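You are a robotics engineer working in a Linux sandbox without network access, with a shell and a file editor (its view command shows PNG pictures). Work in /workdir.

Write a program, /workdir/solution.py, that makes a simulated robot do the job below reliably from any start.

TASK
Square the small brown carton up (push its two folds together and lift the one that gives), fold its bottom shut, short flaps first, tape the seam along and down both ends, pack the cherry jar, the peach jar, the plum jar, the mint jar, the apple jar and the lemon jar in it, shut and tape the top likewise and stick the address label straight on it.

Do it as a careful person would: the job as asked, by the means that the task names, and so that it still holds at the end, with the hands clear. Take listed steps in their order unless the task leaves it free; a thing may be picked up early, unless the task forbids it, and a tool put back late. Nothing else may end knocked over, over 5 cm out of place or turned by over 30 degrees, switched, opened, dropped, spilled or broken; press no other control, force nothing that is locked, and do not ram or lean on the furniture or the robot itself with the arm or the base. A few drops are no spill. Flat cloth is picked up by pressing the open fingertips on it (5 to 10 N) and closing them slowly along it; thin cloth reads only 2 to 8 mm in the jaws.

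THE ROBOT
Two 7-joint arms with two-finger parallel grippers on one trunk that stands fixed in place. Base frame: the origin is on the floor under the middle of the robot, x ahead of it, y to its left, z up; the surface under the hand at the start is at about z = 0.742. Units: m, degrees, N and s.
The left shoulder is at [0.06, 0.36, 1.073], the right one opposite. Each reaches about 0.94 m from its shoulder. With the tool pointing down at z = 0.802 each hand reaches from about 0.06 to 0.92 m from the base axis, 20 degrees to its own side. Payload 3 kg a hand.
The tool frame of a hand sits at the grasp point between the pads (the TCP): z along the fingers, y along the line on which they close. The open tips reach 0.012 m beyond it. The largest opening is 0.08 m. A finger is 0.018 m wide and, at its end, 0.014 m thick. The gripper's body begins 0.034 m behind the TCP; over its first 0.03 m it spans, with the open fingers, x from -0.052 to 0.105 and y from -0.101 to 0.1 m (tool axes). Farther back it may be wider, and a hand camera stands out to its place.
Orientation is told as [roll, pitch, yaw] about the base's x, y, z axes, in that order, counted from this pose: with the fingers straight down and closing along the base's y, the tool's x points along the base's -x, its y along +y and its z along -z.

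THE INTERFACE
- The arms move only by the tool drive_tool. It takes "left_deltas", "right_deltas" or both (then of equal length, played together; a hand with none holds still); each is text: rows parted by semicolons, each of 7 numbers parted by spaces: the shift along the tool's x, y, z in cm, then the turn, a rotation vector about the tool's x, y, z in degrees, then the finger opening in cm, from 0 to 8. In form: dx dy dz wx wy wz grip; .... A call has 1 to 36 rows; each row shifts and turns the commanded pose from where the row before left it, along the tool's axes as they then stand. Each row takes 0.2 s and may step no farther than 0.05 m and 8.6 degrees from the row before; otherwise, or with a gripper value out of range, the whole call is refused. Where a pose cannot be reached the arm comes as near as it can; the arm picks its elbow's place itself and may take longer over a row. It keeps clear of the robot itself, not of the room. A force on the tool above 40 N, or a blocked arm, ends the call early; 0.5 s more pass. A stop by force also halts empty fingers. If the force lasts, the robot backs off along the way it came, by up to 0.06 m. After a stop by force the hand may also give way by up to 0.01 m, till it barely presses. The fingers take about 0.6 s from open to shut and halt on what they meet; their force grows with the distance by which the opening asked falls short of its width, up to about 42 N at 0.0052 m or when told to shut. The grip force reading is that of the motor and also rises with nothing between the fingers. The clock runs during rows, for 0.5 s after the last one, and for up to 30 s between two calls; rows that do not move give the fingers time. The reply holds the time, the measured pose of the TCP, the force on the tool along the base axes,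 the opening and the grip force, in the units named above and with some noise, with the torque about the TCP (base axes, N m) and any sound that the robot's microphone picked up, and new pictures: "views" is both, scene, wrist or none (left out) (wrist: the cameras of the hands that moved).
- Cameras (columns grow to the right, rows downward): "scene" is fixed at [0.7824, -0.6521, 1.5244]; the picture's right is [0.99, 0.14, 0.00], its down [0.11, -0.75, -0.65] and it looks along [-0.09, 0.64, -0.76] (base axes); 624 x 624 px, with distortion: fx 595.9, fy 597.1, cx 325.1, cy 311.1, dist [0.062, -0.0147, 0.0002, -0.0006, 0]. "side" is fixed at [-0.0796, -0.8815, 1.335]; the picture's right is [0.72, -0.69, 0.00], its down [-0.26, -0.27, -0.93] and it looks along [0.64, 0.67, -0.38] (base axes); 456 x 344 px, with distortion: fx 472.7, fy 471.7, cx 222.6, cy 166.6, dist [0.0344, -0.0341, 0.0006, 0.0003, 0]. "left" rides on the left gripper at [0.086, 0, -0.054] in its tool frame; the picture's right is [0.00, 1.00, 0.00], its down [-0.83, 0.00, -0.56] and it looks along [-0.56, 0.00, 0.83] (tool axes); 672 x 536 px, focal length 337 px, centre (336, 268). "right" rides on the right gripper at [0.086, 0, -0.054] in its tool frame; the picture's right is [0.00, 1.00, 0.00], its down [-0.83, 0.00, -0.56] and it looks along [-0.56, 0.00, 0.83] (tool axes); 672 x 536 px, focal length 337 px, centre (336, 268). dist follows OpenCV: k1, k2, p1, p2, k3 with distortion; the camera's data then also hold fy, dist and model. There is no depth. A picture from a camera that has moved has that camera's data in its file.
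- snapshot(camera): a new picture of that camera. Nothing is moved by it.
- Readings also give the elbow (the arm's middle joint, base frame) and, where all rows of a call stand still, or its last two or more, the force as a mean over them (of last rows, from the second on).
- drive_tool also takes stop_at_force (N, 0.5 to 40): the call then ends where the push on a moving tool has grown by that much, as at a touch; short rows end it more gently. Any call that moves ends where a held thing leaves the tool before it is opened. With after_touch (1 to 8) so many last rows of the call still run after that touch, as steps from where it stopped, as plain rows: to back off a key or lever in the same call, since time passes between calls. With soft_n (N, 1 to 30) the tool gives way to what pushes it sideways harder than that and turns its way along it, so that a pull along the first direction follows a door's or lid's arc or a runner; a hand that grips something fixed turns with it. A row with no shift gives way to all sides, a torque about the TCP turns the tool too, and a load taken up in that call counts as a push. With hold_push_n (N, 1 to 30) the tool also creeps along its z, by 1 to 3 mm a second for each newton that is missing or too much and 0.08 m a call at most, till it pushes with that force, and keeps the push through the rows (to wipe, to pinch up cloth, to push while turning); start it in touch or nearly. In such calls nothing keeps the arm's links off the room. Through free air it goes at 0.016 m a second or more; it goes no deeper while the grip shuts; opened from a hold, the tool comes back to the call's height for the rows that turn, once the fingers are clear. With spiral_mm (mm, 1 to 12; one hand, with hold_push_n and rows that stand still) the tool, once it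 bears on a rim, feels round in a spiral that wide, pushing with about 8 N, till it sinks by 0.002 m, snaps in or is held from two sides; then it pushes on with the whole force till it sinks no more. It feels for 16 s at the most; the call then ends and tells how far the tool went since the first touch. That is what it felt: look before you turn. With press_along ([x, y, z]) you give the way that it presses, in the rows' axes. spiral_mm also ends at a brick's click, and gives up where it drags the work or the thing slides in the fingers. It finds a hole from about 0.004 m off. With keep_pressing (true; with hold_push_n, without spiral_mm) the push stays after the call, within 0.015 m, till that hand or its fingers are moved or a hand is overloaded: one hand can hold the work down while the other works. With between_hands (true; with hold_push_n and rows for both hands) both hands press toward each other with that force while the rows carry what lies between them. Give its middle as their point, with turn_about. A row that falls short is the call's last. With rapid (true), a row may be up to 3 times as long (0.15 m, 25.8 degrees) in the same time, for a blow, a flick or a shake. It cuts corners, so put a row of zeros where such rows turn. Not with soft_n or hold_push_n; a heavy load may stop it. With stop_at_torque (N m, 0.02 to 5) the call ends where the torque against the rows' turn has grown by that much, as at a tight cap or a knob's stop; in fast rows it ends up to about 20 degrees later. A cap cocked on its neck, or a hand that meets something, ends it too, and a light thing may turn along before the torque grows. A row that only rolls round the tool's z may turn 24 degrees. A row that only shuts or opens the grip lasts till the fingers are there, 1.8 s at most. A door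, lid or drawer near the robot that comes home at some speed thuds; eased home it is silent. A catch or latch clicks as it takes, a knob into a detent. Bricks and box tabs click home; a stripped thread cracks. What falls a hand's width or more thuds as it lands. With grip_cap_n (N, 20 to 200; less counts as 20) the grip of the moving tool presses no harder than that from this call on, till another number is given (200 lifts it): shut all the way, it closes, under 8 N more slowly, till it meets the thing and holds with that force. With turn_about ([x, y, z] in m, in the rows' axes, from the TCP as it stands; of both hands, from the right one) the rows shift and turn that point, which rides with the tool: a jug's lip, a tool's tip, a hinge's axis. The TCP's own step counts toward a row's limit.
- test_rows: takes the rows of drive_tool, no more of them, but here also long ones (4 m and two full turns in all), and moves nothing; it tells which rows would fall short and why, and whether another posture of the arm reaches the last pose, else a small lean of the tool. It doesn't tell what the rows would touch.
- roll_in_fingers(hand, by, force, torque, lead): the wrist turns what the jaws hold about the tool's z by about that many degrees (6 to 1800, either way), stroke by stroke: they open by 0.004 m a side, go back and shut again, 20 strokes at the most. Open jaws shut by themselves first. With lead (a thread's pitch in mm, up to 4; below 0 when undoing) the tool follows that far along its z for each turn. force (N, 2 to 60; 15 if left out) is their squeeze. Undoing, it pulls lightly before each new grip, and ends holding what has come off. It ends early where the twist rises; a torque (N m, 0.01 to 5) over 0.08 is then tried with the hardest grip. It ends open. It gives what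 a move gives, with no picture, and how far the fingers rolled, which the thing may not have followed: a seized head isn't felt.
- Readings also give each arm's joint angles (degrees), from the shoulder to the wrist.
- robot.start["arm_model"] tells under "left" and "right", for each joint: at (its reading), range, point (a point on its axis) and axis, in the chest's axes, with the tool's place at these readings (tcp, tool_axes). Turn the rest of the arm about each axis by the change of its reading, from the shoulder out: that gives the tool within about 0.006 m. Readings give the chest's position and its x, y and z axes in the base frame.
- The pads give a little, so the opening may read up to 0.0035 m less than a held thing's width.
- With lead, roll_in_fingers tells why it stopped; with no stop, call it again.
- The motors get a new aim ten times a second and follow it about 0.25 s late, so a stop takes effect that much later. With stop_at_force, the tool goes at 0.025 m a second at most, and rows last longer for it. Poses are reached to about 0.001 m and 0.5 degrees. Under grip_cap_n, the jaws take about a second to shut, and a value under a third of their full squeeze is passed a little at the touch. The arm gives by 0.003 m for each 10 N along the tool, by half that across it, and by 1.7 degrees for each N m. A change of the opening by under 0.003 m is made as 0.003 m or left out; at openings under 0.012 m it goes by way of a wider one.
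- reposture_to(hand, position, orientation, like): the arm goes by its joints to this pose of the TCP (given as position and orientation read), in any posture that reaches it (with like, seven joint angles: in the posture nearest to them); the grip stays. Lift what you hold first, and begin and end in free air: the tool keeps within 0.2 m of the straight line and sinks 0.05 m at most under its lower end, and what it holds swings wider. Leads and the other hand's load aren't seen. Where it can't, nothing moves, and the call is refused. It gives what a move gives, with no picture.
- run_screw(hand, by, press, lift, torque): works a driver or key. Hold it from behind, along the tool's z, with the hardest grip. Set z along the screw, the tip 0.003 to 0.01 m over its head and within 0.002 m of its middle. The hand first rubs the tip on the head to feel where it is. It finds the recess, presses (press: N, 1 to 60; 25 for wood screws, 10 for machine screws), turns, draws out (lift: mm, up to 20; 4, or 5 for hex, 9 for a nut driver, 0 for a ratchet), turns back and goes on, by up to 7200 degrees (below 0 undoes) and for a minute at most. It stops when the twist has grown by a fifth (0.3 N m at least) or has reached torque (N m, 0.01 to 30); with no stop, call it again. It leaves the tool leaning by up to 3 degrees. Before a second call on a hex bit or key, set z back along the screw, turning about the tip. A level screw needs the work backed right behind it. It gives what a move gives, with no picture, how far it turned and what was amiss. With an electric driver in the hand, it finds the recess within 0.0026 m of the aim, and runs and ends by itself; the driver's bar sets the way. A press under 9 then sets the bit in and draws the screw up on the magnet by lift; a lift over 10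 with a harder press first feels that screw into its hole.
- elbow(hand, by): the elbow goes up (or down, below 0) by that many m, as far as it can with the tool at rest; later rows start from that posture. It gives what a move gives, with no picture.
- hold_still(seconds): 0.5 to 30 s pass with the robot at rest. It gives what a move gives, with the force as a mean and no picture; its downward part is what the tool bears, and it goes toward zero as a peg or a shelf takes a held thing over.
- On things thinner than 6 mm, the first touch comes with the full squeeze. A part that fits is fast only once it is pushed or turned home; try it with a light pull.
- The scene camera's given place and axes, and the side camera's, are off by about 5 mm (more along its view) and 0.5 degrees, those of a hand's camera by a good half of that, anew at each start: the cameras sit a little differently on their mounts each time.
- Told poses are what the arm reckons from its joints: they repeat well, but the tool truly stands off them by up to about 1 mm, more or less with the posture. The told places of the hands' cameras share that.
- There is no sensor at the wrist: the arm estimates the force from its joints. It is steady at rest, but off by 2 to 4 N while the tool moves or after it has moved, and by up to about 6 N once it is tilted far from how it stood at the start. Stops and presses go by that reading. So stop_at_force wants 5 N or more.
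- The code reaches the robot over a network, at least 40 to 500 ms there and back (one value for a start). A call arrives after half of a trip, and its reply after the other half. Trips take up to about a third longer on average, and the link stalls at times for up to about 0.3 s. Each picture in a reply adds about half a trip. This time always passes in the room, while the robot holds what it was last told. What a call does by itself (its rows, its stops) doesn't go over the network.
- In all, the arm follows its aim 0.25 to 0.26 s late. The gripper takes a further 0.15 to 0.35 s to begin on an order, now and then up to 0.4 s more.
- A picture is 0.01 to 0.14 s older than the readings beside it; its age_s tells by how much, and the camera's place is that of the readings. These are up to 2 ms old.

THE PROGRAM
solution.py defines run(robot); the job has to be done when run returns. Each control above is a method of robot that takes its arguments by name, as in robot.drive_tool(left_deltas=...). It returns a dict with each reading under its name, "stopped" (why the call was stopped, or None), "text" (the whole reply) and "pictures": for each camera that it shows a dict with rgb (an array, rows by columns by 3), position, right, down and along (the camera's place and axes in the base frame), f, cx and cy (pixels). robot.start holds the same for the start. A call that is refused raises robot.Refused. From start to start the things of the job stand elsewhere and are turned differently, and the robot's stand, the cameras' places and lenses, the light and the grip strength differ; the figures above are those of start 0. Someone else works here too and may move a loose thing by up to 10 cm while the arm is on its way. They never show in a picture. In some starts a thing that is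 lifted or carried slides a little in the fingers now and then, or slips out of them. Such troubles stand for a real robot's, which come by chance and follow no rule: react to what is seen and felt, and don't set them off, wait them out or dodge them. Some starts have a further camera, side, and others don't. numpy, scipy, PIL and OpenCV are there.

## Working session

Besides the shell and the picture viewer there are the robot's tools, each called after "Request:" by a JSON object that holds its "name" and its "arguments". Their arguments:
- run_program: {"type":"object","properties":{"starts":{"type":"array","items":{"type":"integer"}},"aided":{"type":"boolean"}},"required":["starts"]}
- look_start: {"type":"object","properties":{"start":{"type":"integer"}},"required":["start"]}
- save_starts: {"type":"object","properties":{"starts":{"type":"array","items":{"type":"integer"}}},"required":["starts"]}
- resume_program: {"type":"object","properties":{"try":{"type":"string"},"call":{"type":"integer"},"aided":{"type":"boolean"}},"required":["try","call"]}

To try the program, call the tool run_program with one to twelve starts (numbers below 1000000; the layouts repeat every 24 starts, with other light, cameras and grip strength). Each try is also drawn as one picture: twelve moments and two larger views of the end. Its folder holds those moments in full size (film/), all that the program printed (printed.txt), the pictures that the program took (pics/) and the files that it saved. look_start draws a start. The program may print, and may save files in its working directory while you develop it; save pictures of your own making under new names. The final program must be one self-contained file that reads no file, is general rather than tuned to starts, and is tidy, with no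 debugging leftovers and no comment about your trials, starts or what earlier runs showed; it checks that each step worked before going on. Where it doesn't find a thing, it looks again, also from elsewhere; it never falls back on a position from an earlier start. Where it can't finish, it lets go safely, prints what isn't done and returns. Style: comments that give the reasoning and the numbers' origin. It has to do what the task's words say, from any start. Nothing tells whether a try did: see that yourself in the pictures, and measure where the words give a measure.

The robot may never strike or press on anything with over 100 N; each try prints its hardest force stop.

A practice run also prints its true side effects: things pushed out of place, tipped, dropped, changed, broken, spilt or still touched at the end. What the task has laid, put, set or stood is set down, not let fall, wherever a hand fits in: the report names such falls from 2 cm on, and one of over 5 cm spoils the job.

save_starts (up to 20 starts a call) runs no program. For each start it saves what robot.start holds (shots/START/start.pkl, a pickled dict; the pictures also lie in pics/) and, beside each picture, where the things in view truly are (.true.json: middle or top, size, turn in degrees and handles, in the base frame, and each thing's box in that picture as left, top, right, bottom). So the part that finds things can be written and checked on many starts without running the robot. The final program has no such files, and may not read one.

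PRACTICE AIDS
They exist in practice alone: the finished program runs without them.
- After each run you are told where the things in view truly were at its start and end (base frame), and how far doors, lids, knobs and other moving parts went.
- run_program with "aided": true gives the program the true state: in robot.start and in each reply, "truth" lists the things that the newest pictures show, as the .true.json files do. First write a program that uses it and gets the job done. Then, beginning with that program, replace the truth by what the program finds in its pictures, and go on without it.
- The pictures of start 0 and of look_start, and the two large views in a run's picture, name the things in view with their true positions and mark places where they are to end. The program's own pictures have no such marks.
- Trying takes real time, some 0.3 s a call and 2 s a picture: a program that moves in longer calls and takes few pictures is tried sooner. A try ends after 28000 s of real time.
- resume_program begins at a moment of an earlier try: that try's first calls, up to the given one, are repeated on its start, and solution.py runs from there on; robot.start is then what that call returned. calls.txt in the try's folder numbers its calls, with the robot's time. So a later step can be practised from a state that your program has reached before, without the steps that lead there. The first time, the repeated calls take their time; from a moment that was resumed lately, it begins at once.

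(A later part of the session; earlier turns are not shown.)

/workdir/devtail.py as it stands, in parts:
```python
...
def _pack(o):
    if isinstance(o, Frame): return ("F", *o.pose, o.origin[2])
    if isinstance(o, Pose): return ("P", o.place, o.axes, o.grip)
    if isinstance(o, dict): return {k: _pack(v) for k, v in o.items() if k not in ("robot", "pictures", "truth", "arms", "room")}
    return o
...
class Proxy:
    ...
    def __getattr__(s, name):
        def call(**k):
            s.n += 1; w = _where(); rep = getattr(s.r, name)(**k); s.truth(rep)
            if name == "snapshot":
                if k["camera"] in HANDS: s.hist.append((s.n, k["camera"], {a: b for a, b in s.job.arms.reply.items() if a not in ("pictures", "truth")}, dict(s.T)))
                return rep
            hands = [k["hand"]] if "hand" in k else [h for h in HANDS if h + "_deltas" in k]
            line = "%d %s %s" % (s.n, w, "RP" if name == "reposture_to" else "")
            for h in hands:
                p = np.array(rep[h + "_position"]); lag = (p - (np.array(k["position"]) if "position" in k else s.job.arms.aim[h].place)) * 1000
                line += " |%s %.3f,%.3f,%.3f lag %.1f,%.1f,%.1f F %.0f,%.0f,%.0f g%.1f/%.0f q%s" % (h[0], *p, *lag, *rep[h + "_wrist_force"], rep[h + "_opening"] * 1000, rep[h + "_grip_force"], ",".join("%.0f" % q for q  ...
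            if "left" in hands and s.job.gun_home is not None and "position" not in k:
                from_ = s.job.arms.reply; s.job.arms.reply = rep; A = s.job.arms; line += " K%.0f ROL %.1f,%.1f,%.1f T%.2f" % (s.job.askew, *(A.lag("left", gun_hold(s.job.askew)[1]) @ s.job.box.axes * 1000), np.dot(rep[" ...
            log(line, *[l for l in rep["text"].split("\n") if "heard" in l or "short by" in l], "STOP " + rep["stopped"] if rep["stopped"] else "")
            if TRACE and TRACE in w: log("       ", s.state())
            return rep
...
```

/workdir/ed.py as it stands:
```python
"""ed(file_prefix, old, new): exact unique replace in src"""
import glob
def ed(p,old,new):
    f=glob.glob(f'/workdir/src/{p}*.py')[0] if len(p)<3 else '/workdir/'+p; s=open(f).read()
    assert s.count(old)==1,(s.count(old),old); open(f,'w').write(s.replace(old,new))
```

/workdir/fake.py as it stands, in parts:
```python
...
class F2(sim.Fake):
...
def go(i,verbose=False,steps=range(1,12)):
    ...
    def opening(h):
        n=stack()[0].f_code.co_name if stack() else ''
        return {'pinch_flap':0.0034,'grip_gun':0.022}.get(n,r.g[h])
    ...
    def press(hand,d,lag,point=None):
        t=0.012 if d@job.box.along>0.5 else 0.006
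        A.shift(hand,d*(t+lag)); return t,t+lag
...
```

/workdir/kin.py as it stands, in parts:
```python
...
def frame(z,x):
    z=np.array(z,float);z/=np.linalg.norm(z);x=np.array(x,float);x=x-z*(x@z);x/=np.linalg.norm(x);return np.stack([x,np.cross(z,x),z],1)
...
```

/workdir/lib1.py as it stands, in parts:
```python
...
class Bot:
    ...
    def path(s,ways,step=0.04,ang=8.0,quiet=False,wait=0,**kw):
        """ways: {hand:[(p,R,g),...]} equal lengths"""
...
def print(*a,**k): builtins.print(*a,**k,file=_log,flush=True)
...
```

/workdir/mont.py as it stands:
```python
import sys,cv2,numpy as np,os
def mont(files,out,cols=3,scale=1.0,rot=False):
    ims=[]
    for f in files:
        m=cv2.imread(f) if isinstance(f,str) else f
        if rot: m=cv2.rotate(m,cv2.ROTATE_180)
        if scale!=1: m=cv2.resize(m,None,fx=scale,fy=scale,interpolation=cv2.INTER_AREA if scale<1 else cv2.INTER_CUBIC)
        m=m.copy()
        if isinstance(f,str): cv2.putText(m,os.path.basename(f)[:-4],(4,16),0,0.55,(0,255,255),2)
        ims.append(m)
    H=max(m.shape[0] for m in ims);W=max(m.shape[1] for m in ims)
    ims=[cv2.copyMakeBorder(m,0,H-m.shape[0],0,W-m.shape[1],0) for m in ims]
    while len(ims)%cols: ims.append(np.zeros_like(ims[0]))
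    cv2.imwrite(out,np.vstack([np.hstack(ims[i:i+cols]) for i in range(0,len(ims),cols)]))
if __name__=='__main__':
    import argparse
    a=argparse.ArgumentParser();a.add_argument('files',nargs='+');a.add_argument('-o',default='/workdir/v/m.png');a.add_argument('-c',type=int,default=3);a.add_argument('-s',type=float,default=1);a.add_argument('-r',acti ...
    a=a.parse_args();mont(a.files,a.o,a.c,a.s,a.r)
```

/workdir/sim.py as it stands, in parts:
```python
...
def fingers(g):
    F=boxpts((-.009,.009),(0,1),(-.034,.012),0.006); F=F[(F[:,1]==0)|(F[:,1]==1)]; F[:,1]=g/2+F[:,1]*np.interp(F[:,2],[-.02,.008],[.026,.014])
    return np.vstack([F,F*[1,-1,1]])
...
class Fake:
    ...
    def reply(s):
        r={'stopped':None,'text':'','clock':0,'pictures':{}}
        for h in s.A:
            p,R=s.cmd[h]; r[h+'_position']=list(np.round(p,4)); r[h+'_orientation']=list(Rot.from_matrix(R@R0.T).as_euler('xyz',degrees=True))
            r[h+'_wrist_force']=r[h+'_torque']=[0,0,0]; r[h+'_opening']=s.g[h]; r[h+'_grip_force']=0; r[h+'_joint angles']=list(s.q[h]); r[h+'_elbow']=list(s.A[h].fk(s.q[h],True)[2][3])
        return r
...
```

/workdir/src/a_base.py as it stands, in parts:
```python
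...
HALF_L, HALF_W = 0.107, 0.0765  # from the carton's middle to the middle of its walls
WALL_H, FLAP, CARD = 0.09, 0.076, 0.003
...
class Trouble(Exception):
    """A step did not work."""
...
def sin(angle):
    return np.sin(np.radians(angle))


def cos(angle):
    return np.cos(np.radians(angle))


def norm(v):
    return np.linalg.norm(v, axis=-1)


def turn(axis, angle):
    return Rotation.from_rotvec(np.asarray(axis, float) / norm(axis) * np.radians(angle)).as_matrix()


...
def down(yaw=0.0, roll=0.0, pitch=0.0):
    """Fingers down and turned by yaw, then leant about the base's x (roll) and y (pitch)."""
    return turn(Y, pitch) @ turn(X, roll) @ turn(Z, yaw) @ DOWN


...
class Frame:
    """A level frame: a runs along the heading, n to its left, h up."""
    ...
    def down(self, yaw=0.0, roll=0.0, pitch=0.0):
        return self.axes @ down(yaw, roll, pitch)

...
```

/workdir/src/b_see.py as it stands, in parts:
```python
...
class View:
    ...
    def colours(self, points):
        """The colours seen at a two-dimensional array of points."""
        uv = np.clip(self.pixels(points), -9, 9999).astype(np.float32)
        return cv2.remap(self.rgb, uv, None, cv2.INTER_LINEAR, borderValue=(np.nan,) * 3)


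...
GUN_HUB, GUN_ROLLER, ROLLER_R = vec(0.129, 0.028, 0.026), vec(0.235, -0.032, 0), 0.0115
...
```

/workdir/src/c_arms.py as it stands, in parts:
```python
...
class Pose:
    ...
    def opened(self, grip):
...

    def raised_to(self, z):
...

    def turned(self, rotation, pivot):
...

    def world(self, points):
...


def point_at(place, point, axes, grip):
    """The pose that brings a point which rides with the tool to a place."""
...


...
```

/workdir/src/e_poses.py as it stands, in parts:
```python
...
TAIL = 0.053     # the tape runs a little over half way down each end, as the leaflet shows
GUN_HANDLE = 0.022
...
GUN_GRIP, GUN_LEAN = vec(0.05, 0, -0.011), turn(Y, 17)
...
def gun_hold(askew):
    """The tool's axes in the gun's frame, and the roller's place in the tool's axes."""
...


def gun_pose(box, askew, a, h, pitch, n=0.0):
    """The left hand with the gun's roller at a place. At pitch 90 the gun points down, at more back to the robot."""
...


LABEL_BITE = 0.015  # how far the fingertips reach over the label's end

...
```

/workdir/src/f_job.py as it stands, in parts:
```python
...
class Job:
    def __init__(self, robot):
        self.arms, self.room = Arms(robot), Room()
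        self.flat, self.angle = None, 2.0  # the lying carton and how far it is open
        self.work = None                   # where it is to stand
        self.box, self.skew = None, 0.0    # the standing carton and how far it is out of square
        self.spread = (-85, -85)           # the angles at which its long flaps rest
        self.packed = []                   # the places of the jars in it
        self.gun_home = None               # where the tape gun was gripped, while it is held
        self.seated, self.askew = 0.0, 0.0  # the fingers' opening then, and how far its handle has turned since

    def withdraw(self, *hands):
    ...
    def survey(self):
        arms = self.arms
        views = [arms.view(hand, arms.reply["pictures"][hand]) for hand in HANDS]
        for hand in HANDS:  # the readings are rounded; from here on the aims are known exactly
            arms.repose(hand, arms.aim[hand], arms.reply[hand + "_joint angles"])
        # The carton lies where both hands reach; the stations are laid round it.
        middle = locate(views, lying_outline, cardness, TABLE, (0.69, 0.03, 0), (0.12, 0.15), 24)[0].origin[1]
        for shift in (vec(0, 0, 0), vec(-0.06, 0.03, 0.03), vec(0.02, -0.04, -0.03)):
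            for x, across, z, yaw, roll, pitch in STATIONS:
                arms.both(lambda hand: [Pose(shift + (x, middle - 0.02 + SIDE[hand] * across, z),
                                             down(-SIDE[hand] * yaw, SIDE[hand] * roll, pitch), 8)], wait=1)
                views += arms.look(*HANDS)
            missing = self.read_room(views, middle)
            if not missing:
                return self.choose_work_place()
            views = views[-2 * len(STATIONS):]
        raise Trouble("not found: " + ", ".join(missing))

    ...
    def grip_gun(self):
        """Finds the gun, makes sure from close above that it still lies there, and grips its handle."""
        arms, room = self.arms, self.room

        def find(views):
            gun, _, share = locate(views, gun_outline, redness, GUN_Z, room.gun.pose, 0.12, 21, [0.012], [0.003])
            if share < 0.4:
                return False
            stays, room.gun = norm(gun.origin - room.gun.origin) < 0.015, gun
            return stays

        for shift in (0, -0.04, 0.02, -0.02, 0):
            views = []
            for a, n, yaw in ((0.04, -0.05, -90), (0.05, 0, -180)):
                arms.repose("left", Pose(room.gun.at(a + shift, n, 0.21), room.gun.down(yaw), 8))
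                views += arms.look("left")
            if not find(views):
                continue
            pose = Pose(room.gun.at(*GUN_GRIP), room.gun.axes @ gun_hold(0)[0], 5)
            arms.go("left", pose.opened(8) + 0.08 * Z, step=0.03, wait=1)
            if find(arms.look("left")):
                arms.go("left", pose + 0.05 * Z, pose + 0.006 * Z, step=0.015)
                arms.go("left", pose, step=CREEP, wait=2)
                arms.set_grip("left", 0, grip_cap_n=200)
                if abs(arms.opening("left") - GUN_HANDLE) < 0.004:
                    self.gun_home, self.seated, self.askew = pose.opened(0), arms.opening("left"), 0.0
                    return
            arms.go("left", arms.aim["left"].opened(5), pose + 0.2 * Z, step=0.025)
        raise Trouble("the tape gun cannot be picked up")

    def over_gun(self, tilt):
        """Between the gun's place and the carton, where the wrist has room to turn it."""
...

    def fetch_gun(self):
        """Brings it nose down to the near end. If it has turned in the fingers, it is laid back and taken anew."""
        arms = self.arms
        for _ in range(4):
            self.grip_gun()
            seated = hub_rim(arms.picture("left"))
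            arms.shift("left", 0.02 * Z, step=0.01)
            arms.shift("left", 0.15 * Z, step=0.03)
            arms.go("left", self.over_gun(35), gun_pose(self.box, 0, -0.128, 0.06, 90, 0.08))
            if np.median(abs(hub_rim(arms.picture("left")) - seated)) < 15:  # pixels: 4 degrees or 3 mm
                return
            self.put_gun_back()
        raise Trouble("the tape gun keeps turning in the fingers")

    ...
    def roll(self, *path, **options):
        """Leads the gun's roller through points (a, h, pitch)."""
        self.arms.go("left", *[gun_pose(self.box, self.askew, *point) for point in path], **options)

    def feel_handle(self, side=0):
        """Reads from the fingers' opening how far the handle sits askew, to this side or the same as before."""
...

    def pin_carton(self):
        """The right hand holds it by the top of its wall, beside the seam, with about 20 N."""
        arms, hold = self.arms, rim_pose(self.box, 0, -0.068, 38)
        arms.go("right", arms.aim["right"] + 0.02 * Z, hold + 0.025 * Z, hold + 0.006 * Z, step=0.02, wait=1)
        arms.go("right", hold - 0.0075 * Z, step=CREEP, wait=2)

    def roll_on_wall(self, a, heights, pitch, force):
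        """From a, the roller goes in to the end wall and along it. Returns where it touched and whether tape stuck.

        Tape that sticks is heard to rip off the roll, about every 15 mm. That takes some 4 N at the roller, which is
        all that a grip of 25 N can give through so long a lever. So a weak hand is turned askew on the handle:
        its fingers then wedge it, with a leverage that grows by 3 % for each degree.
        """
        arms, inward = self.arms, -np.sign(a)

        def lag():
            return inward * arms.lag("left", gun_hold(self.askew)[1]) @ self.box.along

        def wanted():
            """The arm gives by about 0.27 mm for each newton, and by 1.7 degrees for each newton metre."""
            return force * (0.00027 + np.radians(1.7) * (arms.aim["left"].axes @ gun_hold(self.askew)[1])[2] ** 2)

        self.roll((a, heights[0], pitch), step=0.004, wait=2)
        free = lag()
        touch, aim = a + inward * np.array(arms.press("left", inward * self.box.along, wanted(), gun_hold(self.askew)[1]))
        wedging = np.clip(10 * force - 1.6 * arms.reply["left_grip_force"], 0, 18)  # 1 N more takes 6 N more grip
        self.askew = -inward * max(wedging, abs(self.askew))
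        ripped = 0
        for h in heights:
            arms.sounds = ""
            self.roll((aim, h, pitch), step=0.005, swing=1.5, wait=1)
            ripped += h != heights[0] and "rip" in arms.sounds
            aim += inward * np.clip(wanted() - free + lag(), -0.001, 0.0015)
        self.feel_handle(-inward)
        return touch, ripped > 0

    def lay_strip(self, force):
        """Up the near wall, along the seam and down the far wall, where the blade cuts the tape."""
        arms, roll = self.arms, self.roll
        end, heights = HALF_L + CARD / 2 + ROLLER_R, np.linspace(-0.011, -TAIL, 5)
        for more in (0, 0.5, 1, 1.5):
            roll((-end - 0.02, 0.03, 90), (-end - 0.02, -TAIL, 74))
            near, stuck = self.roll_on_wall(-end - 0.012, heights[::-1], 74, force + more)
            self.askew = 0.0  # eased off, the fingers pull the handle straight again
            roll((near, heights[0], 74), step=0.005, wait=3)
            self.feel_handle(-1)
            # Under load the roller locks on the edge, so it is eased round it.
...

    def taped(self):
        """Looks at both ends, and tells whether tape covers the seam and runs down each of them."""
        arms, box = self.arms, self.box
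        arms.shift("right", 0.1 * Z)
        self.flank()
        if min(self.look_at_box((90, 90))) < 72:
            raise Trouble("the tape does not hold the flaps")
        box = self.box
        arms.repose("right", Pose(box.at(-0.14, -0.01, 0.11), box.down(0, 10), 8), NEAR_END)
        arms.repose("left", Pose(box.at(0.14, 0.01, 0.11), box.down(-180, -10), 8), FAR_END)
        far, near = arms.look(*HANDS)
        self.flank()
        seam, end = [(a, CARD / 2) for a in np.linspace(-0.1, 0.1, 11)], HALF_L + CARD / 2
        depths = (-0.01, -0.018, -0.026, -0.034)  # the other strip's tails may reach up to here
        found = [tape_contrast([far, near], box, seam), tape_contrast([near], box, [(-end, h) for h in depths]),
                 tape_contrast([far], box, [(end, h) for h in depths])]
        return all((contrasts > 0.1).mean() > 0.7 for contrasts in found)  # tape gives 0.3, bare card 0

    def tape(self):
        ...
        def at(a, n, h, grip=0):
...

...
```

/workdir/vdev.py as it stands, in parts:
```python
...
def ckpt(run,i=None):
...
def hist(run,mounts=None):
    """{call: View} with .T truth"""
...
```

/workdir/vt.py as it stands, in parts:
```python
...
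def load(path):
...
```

```bash
cd /workdir && cat vdev.py | head -40; cat > v/tails.py <<'E'
import sys; sys.path.insert(0,'/workdir')
from vdev import *
for run in sys.argv[1:]:
    H=hist(run); ck=pickle.load(open('/workdir/runs/%s/ck6.pkl'%run,'rb')); b=ck['job']['box']; box=Frame(*b[1:])
    vs=[h for h in H][-2:]
    print(run,[type(x) for x in vs[0]])
E
python3 v/tails.py 077_start20
```

```text
"""offline access to saved pictures as View objects"""
import sys,glob,json,pickle,cv2,numpy as np
def build(parts=None):
    return ''.join(open(f).read() for f in sorted(glob.glob('/workdir/src/*.py')))
exec(build())
np.set_printoptions(precision=4,suppress=True,linewidth=200)
def finger_hulls(p,R,g):
    F=np.array([(x,y,z) for x in(-.013,.013) for y,z in((-.004,.016),(.018,.016),(.03,-.02),(.03,-.05),(-.004,-.05))])
    return [p+((F+[0,g/2,0])*[1,s,1])@R.T for s in(1,-1)]
def loadv(path,g=0.08,mount=np.zeros(6)):
    c=json.load(open(path+'.json')); c['rgb']=cv2.imread(path+'.png')[:,:,::-1].copy()
    A=np.column_stack([c['right'],c['down'],c['along']]); C=np.column_stack([(0,1,0),(-.827,0,-.563),(-.563,0,.827)]); R=A@np.linalg.inv(C); p=np.array(c['position'])-R@(0.086,0,-0.054)
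    return View(path.split('_')[-1],c,finger_hulls(p,R,g),mount)
def survey(s):
    d=glob.glob(f'/workdir/runs/051_start{s}')[0]
    return [loadv(f[:-4]) for f in sorted(glob.glob(d+'/pics/*t.png'))],pickle.load(open(d+'/truth.pkl','rb'))
NAMES='cherry peach plum mint apple lemon'.split()
from mont import mont
def show(views,outlines=(),out='/workdir/v/m.png',cols=3,scale=0.7,rot=True):
    ims=[]
    for v in views:
        m=np.ascontiguousarray(np.nan_to_num(v.rgb,nan=60).astype(np.uint8)[...,::-1])
        for P in outlines:
            for u in v.pixels(P): cv2.circle(m,(int(np.clip(u[0],-99,999)),int(np.clip(u[1],-99,999))),1,(255,255,0),-1)
        ims.append(m)
    mont(ims,out,cols=cols,scale=scale,rot=rot)
def unpack(o):
    if isinstance(o,tuple) and o and isinstance(o[0],str): return {"F":Frame,"P":Pose}[o[0]](*o[1:])
    if isinstance(o,dict): return {k:unpack(v) for k,v in o.items()}
    return o
def ckpt(run,i=None):
    f=sorted(glob.glob(f'/workdir/runs/{run}/ck*.pkl'),key=lambda f:int(f.split('ck')[-1][:-4]))[-1] if i is None else f'/workdir/runs/{run}/ck{i}.pkl'
    return unpack(pickle.load(open(f,'rb')))
def hist(run,mounts=None):
    """{call: View} with .T truth"""
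    H=pickle.load(open(f'/workdir/runs/{run}/hist.pkl','rb')); files=[f for f in sorted(glob.glob(f'/workdir/runs/{run}/pics/*t.png')) if not f.split('/')[-1].startswith('000')][-len(H):]
    mounts=mounts or ckpt(run)['arms']['mounts']; out={}
    for (n,cam,rep,T),f in zip(H,files):
        assert f.endswith(cam+'.png')
        c=json.load(open(f[:-4]+'.json')); c['rgb']=cv2.imread(f)[:,:,::-1].copy()Traceback (most recent call last):
  File "/workdir/v/tails.py", line 6, in <module>
    print(run,[type(x) for x in vs[0]])
                                ~~^^^
TypeError: 'int' object is not iterable
```

```bash
cd /workdir && cat > v/tails.py <<'E'
import sys; sys.path.insert(0,'/workdir')
from vdev import *
ims=[]
for run in sys.argv[1:]:
    H=hist(run); box=ckpt(run)['job']['box']; ks=sorted(H)[-2:]
    for k,end in zip(ks,(1,-1)):
        P=box.world(np.array([[(end*0.1085,n,h) for n in np.arange(-0.06,0.06,0.0005)] for h in np.arange(0.005,-0.09,-0.0005)]))
        m=np.ascontiguousarray(np.nan_to_num(H[k].colours(P),nan=60).astype(np.uint8)[...,::-1])
        for h in range(0,90,10): cv2.line(m,(0,10+2*h),(15,10+2*h),(255,255,0),1)
        ims.append(m)
cv2.imwrite('/workdir/v/m.png',np.hstack(ims))
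E
python3 v/tails.py 077_start20 075_start15
```

```text
(no output)
```

View /workdir/v/m.png

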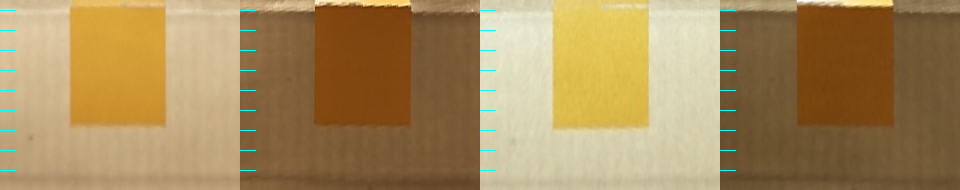

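```bash
cd /workdir
python3 - <<'E'
from ed import ed
s=open('src/e_poses.py').read()
i=s.index('WEDGE = '); j=s.index('LABEL_BITE')
s=s[:i]+'''

class GunHold:
    """How the gun sits in the left fingers."""

    def __init__(self):
        self.askew = 0.0  # the hand is turned by this much on the handle, in the gun's plane
        self.slid = 0.0   # the gun has slid out by this much toward its nose

    @property
    def axes(self):
        """The tool's, in the gun's frame."""
        return turn(Z, self.askew) @ down(180) @ GUN_LEAN

    @property
    def roller(self):
        """Its place in the tool's axes."""
        return (GUN_ROLLER - GUN_GRIP + self.slid * X) @ self.axes

    def pose(self, box, a, h, pitch, n=0.0):
        """The hand with the roller at a place. At pitch 90 the gun points down, at more back to the robot."""
        pitch = max(pitch, 74 - self.askew)  # the wrist turns no farther
        nose = box.along * cos(pitch) - Z * sin(pitch)
        gun = np.column_stack([nose, np.cross(box.left, nose), box.left])
        return point_at(box.at(a, n, h), self.roller, gun @ self.axes, 0)


'''+s[j:]
open('src/e_poses.py','w').write(s)
ed('f','''        self.seated, self.askew = 0.0, 0.0  # the fingers' opening then, and how far its handle has turned since
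''','''        self.hold = GunHold()
''')
ed('f','gun_hold(0)[0], 5)','GunHold().axes, 5)')
ed('f','self.gun_home, self.seated, self.askew = pose.opened(0), arms.opening("left"), 0.0','self.gun_home, self.hold = pose.opened(0), GunHold()')
ed('f','gun_pose(self.box, 0, -0.128, 0.06, 90, 0.08))','self.hold.pose(self.box, -0.128, 0.06, 90, 0.08))')
ed('f','''        arms = self.arms
        arms.go("left", arms.aim["left"].raised_to(1.08))
        arms.go("left", self.over_gun(30), self.gun_home + 0.17 * Z)
        self.feel_handle()
        home = self.gun_home.turned(turn(Z, self.askew), self.gun_home.place)
        arms.go("left", home + 0.15 * Z, home + 0.02 * Z, step=0.015)
''','''        arms, home = self.arms, self.gun_home - self.hold.slid * self.room.gun.along
        arms.go("left", arms.aim["left"].raised_to(1.08))
        arms.go("left", self.over_gun(30), home + 0.17 * Z)
        arms.go("left", home + 0.02 * Z, step=0.015)
''')
s=open('src/f_job.py').read()
i=s.index('        self.arms.go("left", *[gun_pose('); j=s.index('    def pin_carton')
s=s[:i]+'''        self.arms.go("left", *[self.hold.pose(self.box, *point) for point in path], **options)

'''+s[j:]
i=s.index('    def roll_on_wall'); j=s.index('    def taped')
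s=s[:i]+'''    def roll_on_wall(self, a, heights, pitch, force):
        """From a, the roller goes in to the end wall and along it. Returns where it touched and whether tape stuck.

        Tape that sticks is heard to rip off the roll. That takes some 4 N at the roller, which is all that
        a grip of 25 N can give through so long a lever. So a weak hand is turned askew on the handle:
        its fingers then wedge it, with a leverage that grows by 3 % for each degree.
        """
        arms, hold, inward = self.arms, self.hold, -np.sign(a)

        def lag():
            return -inward * arms.lag("left", hold.roller) @ self.box.along

        def wanted():
            """The arm gives by about 0.27 mm for each newton, and by 1.7 degrees for each newton metre."""
            return force * (0.00027 + np.radians(1.7) * (arms.aim["left"].axes @ hold.roller)[2] ** 2)

        self.roll((a, heights[0], pitch), step=0.004, wait=2)
        free = lag()
        touch, aim = a + inward * np.array(arms.press("left", inward * self.box.along, wanted(), hold.roller))
        # Each newton at the roller takes 6 N of grip, or 10 degrees.
        hold.askew = -inward * np.clip(10 * (force - arms.reply["left_grip_force"] / 6.2), 0, 18)
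        self.roll((aim, heights[0], pitch), swing=1.5, wait=1)
        arms.sounds = ""
        for h in heights[1:]:
            aim += inward * np.clip(wanted() + free - lag(), -0.001, 0.0015)
            self.roll((aim, h, pitch), step=0.005, wait=1)
        return touch, "rip" in arms.sounds

    def lay_strip(self, force):
        """Up the near wall, along the seam and down the far wall, where the blade cuts the tape."""
        arms, hold, roll = self.arms, self.hold, self.roll
        end, heights = HALF_L + CARD / 2 + ROLLER_R, np.linspace(-0.011, -TAIL, 5)
        for more in (0, 0.5, 1):
            roll((-end - 0.02, 0.03, 90), (-end - 0.02, -TAIL, 74))
            near, stuck = self.roll_on_wall(-end - 0.012, heights[::-1], 74, force + more)
            # Eased off, the fingers pull the handle straight; it has then rocked out by about its width times the angle.
            hold.slid, hold.askew = hold.slid + GUN_HANDLE * sin(abs(hold.askew)), 0
            roll((near, heights[0], 74), step=0.005, wait=3)
            # Under load the roller locks on the edge, so it is eased round it.
            roll((near + 0.003, 0.001, 78), (near + 0.005, 0.009, 85), (near + 0.011, 0.015, 92),
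                 (near + 0.021, 0.018, 100), step=0.008, swing=4, wait=2)
            if stuck:
                break
        else:
            raise Trouble("the tape does not take")
        top = 0.018 - arms.press("left", -Z, 0.003, hold.roller)[1]
        roll((near + 0.044, top, 100), step=0.008, wait=1)
        self.pin_carton()  # the tape now holds the flaps
        # The gun tips back on the way: below 135 degrees its blade would cut the tape at the far wall.
        # The arm's reach, and lower down the leaflet, allow no more than 143.
        far = near + 2 * end
        roll((0, top, 104), (0.046, top, 118), (far - 0.029, top, 143), step=0.012, swing=5)
        roll((far - 0.016, top - 0.001, 143), (far - 0.004, top, 143), (far + 0.006, 0.004, 143), step=0.005)
        wall, _ = self.roll_on_wall(far + 0.009, heights, 143, force)
        # Tipped forward, the blade meets the tape. The roller eases off and goes on a little, which keeps that taut.
        arms.sounds = ""
        for k, pitch in enumerate(range(137, 116, -4)):
            roll((wall - 0.002 + 0.001 * k, -TAIL - 0.002 * (k + 1), pitch), swing=2, wait=2)
            if "snap" in arms.sounds or norm(arms.lag("left")) > 0.006:  # or the gun's frame bears on the carton
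                break
        roll((wall + 0.012, -TAIL, pitch), (wall + 0.014, 0.04, 115), step=0.02)
        roll((0.05, 0.08, 90, 0.1))

'''+s[j:]
open('src/f_job.py','w').write(s)
d=open('devtail.py').read()
d=d.replace('gun_hold(s.job.askew)[1]','s.job.hold.roller').replace('s.job.askew','s.job.hold.askew').replace('"robot", "pictures", "truth", "arms", "room"','"robot", "pictures", "truth", "arms", "room", "hold"')
open('devtail.py','w').write(d)
E
cat fake.py; cat fk; grep -n "GUN" sim.py
```

```text
"""offline kinematic run of the whole job on a surveyed layout. fake.py [-v] layouts..."""
import sys,os,glob,pickle,numpy as np
import sim
G={'__name__':'sol'}
exec(compile(''.join(open(f).read() for f in sorted(glob.glob('/workdir/src/*.py'))),'sol','exec'),G)
globals().update({k:v for k,v in G.items() if k[0]!='_'})
def unpack(o):
    if isinstance(o,tuple) and o and isinstance(o[0],str): return {"F":Frame,"P":Pose}[o[0]](*o[1:])
    if isinstance(o,dict): return {k:unpack(v) for k,v in o.items()}
    return o
def stack():
    f=sys._getframe(); out=[]
    while f:
        if isinstance(f.f_locals.get('self'),Job) and f.f_code.co_name[0]!='<': out.append(f)
        f=f.f_back
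    return out
class F2(sim.Fake):
    Refused=KeyError
    def measure(s,m):
        st=stack(); names=[f.f_code.co_name for f in st]; s.extra=sim.GUN if s.job.gun_home else None
        super().measure(m); room=s.job.room
        but=[f.f_locals['name'] for f in st if 'name' in f.f_locals]
        for h in s.A:
            L,p,R,_=sim.links(s.A[h],s.q[h]); H=np.vstack(hand_parts(s.g[h]*100)[2 if 'tape' in names or 'take_label' in names else 0:])@R.T+p
            low=L[L[:,2]-L[:,3]<1.0]
            e=min([room.clearance(H,but)]+[room.clearance(l[None,:3],but)-l[3] for l in low])
            m[h[0]+'env']=min(m.get(h[0]+'env',9),e)
    def say(s,m,tag):
        f=stack()[0]; lim=dict(arms=.008,wall=.01,lim=.005,q4=.035,q6=.002,z=.008,env=.003)
        bad=['%s %d'%(k,v*1000) for k,v in m.items() if (k in lim and v<lim[k]) or (k not in lim and k[0] in tag[:2] and v<lim[k[1:]])]
        if bad or 'FAIL' in tag or s.verbose:
            print('  %s:%d'%(f.f_code.co_name,f.f_lineno),tag,*(bad if not s.verbose else ['%s %d'%(k,v*1000) for k,v in m.items() if k in('arms','wall','lenv','renv')]+['!']*bool(bad)+bad),*[h[0]+str(np.round(s.q[h]).astype(int).tolist()).replace(' ','') for h in s.A if h[0] in tag[:2]])
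def go(i,verbose=False,steps=range(1,12)):
    ck=unpack(pickle.load(open(f'/workdir/v/lay{i}.pkl','rb')))
    r=F2(wall=ck['room']['wall'],q={'left':[5,8,0,112,0,50,-85],'right':[15,8,0,112,0,50,-75]}); r.verbose=verbose
    job=r.job=Job(r); job.__dict__.update(ck['job']); job.room.__dict__.update(ck['room']); job.choose_work_place()
    A=job.arms
    A.look=lambda *h,**k:list(h); A.picture=lambda h:h; job.holds_jar=lambda h:True
    job.room.notice_jars=lambda *a,**k:list(job.room.jars)
    def fl(views,angle,spread): job.angle=angle; return True
    job.find_lying=fl; job.find_box=lambda v,f,*a,**k:list(f)
    G['locate']=lambda views,shape,feat,z,near,r,s,extra=(),*a,**k:(Frame(*near,z),list(extra),1.0); G['hub_rim']=lambda *v:np.zeros(3); G['tape_contrast']=lambda *v:np.ones(3)
    def opening(h):
        n=stack()[0].f_code.co_name if stack() else ''
        return {'pinch_flap':0.0034,'grip_gun':0.022}.get(n,r.g[h])
    A.opening=opening
    note=A.note
    def note2(*a,**k): note(*a,**k); A.sounds='rip snap'
    A.note=note2; A.lag=lambda *a:np.zeros(3)
    def press(hand,d,lag,point=None):
        t=0.012 if d@job.box.along>0.5 else 0.006
        A.shift(hand,d*(t+lag)); return t,t+lag
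    A.press=press
    pass
    print('LAYOUT',i,'work',job.work.pose.round(3),'flat',job.flat.pose.round(3),'wall %.3f'%job.room.wall,'gun',job.room.gun.pose.round(3),'label',job.room.label.pose.round(3))
    tj=job.take_jar
    def tj2(h,n,*a):
        o=tj(h,n,*a)
        if abs(o[0])>5: print('   grip',n,o,'yaw %.0f'%yaw_of(h,A.aim[h]),'free %.4f'%job.room.room_for((A.aim[h]-0.02*Z).opened(6.4),[n]))
        return o
    job.take_jar=tj2
    j0=dict(job.room.jars)
    for k,(name,step) in enumerate(job.steps()):
        if k==0 or k>max(steps): continue
        r.verbose=verbose and k in steps
        try: step()
        except Trouble as e: print('  TROUBLE',name,e); break
        if k==1: print('   parked',*['%s %.2f,%.2f>%.2f,%.2f'%(n[:2],*j0[n][:2],*p[:2]) for n,p in job.room.jars.items() if norm(p-j0[n])>0.001])
    return job
if __name__=='__main__':
    a=sys.argv[1:]; v='-v' in a; st=range(1,12)
    for x in a:
        if x.startswith('s'): st=eval('['+x[1:]+']')
    for i in a:
        if i.isdigit(): go(int(i),v,st)
#!/bin/bash
# fk ARGS: fake.py on all layouts in two processes -> /tmp/f.txt
python3 fake.py "$@" 0 1 2 3 4 5 6 7 8 9 10 11 > /tmp/f1.txt 2>&1 & python3 fake.py "$@" 12 13 14 15 16 17 18 19 20 21 22 23 > /tmp/f2.txt 2>&1; wait; cat /tmp/f1.txt /tmp/f2.txt > /tmp/f.txt
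80:GUN=np.vstack([boxpts((-.11,.015),(-.011,.011),(-.018,.018)),boxpts((.0,.125),(-.045,.015),(.022,.028)),np.array([[.081+.051*np.cos(t),-.023+.051*np.sin(t),z] for t in np.linspace(0,6.28,30) for z in(-.026,0,.022)]),boxpts((.125,.194),(.01,.047),(-.027,.028))])
81:_c,_s=np.cos(np.radians(17)),np.sin(np.radians(17)); GUN=(GUN-[0,0,.011])@np.array([[_c,0,_s],[0,1,0],[-_s,0,_c]])
```

```bash
cd /workdir && grep -n "grip_force\|grip force" sim.py | head -3; grep -h "JARS\|STEP\|TROUBLE\|STOP\|    cherr" runs/061_start21/log.txt | cut -c1-210 | tail -22; for s in 12 13 14 15 16 17 18 19 20 21 22 23; do echo -n "$s: "; grep -c "STOP" runs/061_start$s/log.txt | tr '\n' ' '; grep "STOP" runs/061_start$s/log.txt | sed -E 's/ .*STOP//' | cut -c1-60 | tr '\n' ';'; echo; done
```

```text
37:            r[h+'_wrist_force']=r[h+'_torque']=[0,0,0]; r[h+'_opening']=s.g[h]; r[h+'_grip_force']=0; r[h+'_joint angles']=list(s.q[h]); r[h+'_elbow']=list(s.A[h].fk(s.q[h],True)[2][3])
== STEP 0 find the things (call 0, t 0)
    cherr 0.625,0.345,0.770 peach 0.727,0.365,0.770 plum  0.809,0.365,0.770 mint  0.622,-0.149,0.770 apple 0.613,-0.232,0.770 lemon 0.731,-0.110,0.770 addre 0.760,-0.245,0.817 y-90.0 t0 red t 0.670,0.465,0.771 
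== STEP 1 square the carton up (call 13, t 13)
  JARS app 1.0,-0.3 lem 0.3,-0.0
  JARS app 0.2,-0.1 lem -0.2,0.1 min 0.0,0.6
== TROUBLE no way to grip the mint jar ['square_up:1075', 'clear_the_table:975', 'carry:984', 'set_aside:1056', 'take_jar:1027']
    cherr 0.625,0.345,0.770 peach 0.727,0.365,0.770 plum  0.809,0.365,0.770 mint  0.697,-0.214,0.770 apple 0.613,-0.232,0.770 lemon 0.731,-0.110,0.770 addre 0.760,-0.245,0.817 y-90.0 t0 red t 0.670,0.465,0.771 
12: 0 
13: 1 239 stopped in row 11 (left hand): the force on the tool pas;
14: 1 389 stopped in row 21 (left hand): the force on the tool pas;
15: 0 
16: 1 380 stopped in row 21 (left hand): the force on the tool pas;
17: 1 413 stopped in row 10 (right hand): the force on the tool pa;
18: 1 252 stopped in row 12 (left hand): the force on the tool pas;
19: 0 
20: 0 
21: 0 
22: 0 
23: 0 
```

```bash
cd /workdir && grep -l "left the tool\|thud" runs/*/log.txt runs/*/printed.txt 2>/dev/null | head; grep -h "left the tool\|thud" runs/*/log.txt | sed -E 's/ q[-0-9,]+//g' | cut -c1-260 | head -8; ls runs | grep -c .; for d in runs/05[6-9]* runs/060* runs/061*; do echo -n "$(basename $d | sed s/_start/:/)=$(grep -c '== STEP' $d/log.txt) "; done
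```

```text
runs/052_start7/log.txt
runs/058_start17/log.txt
76 take_jar:971  |r 0.900,-0.192,0.822 lag -0.2,-0.1,-0.5 F 1,-2,1 g34.7 STOP stopped in row 2 (right hand): the held thing left the tool; the commanded pose is now the measured one
== TROUBLE stopped in row 2 (right hand): the held thing left the tool; the commanded pose is now the measured one ['square_up:1006', 'clear_the_table:924', 'set_aside:987', 'take_jar:971', 'go:519', 'together:543', 'note:516']
50 swing_to:963  |l 0.656,0.300,0.878 lag 67.0,-20.6,-1.5 F -1,-0,0 g17.3 STOP stopped in row 4 (left hand): the held thing left the tool; the commanded pose is now the measured one
== TROUBLE stopped in row 4 (left hand): the held thing left the tool; the commanded pose is now the measured one ['square_up:1022', 'clear_the_table:938', 'set_aside:1007', 'swing_to:963', 'go:525', 'together:549', 'note:522']
115
056:2=10 057:2=1 058:12=12 058:13=5 058:14=6 058:15=6 058:16=11 058:17=2 058:18=10 058:19=2 058:20=5 058:21=2 058:22=5 058:23=6 059:14=0 060:14=0 061:12=12 061:13=8 061:14=10 061:15=9 061:16=10 061:17=11 061:18=8 061:19=12 061:20=6 061:21=2 061:22=6 061:23=6 
```

```bash
cd /workdir && for r in 052_start7 058_start17; do grep -B7 -A3 "STOP.*left the tool" runs/$r/log.txt | sed -E 's/ q[-0-9,]+//g' | cut -c1-330; echo; done; echo; grep -h "take_jar\|pack_jar\|swing_to\|set_aside" runs/061_*/log.txt runs/058_*/log.txt | grep -o " g[0-9.]*" | sort | uniq -c | sort -rn | head -30 | tr '\n' ' '
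```

```text
69 withdraw:791 RP |l 0.520,0.330,1.070 lag -0.2,0.2,0.3 F 1,-0,-1 g64.0 
70 take_jar:954  |r 0.520,-0.270,1.070 lag 0.1,0.0,0.0 F -0,0,-0 g64.0 
71 swing_to:949  |r 0.897,-0.190,0.932 lag -0.4,0.4,0.5 F -0,-1,1 g64.0 
72 take_jar:963  |r 0.897,-0.191,0.847 lag -0.2,-0.2,-0.8 F 1,-2,1 g64.0 
  JARS min 0.4,-0.9
74 take_jar:968  |r 0.900,-0.192,0.801 lag -0.7,-0.1,-0.5 F 0,-0,2 g64.0 
75 take_jar:969  |r 0.900,-0.192,0.801 lag -0.7,-0.0,-0.6 F 0,-0,1 g44.9 
76 take_jar:971  |r 0.900,-0.192,0.822 lag -0.2,-0.1,-0.5 F 1,-2,1 g34.7 STOP stopped in row 2 (right hand): the held thing left the tool; the commanded pose is now the measured one
== TROUBLE stopped in row 2 (right hand): the held thing left the tool; the commanded pose is now the measured one ['square_up:1006', 'clear_the_table:924', 'set_aside:987', 'take_jar:971', 'go:519', 'together:543', 'note:516']
    TRUTH box 0.7320 0.1145 0.7480 psi 80.7 age 7 ctn [0.744, 0.189, 0.744] y-99.0 t0 lebo 0 frbo 0 ribo -0 riwa 2 babo 0 bawa 178 rito -0 bato 0
    cherr 0.590,0.234,0.770 peach 0.589,0.305,0.770 plum  0.589,0.376,0.770 mint  0.900,-0.192,0.770 apple 0.590,-0.225,0.770 lemon 0.687,-0.248,0.770 addre 0.767,-0.250,0.817 y-87.0 t0 red t 0.734,0.477,0.771 y2.0 t0

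43 swing_to:963  |l 0.741,0.275,0.931 lag -0.4,0.5,-1.2 F -2,1,-1 g64.1 
44 take_jar:977  |l 0.740,0.275,0.857 lag -1.0,0.6,-1.3 F -1,0,1 g64.1 
  JARS pea 0.8,1.2
46 take_jar:982  |l 0.740,0.274,0.789 lag -1.6,-0.1,-1.4 F -1,-1,-1 g64.1 
47 take_jar:983  |l 0.740,0.274,0.789 lag -1.6,-0.1,-1.3 F -1,-1,-0 g46.1 
48 take_jar:986  |l 0.741,0.275,0.808 lag -1.0,0.4,-1.5 F -1,-1,-3 g46.1 
49 set_aside:1006  |l 0.741,0.275,0.878 lag -1.3,0.5,-2.1 F -0,0,-2 g46.1 
50 swing_to:963  |l 0.656,0.300,0.878 lag 67.0,-20.6,-1.5 F -1,-0,0 g17.3 STOP stopped in row 4 (left hand): the held thing left the tool; the commanded pose is now the measured one
== TROUBLE stopped in row 4 (left hand): the held thing left the tool; the commanded pose is now the measured one ['square_up:1022', 'clear_the_table:938', 'set_aside:1007', 'swing_to:963', 'go:525', 'together:549', 'note:522']
    TRUTH box 0.7090 0.0285 0.7480 psi 82.4 age 11 ctn [0.719, 0.103, 0.744] y-98.0 t0 lebo 0 frbo 0 babo 0 lewa 2 bawa 178 leto 0 frto 0
    cherr 0.589,0.251,0.770 peach 0.719,0.331,0.770 plum  0.837,0.290,0.770 mint  0.673,-0.331,0.770 apple 0.586,-0.229,0.770 lemon 0.797,-0.214,0.770 addre 0.836,-0.332,0.817 y-91.0 t0 red t 0.728,0.390,0.771 y13.0 t0


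    234  g64.0     140  g63.9     136  g63.6     120  g45.6     108  g45.8      98  g64.2      93  g45.0      90  g46.0      89  g64.1      82  g44.7      78  g45.1      67  g45.2      61  g63.7      56  g44.9      55  g0.0      48  g45.9      40  g44.6      39  g63.8      37  g45.3      33  g46.1      30  g64.3      28  g53.8      28  g45.4      24  g54.0      24  g45.5      21  g44.8      16  g64.4      15  g64.5      14  g54.1      14  g44.5 
```

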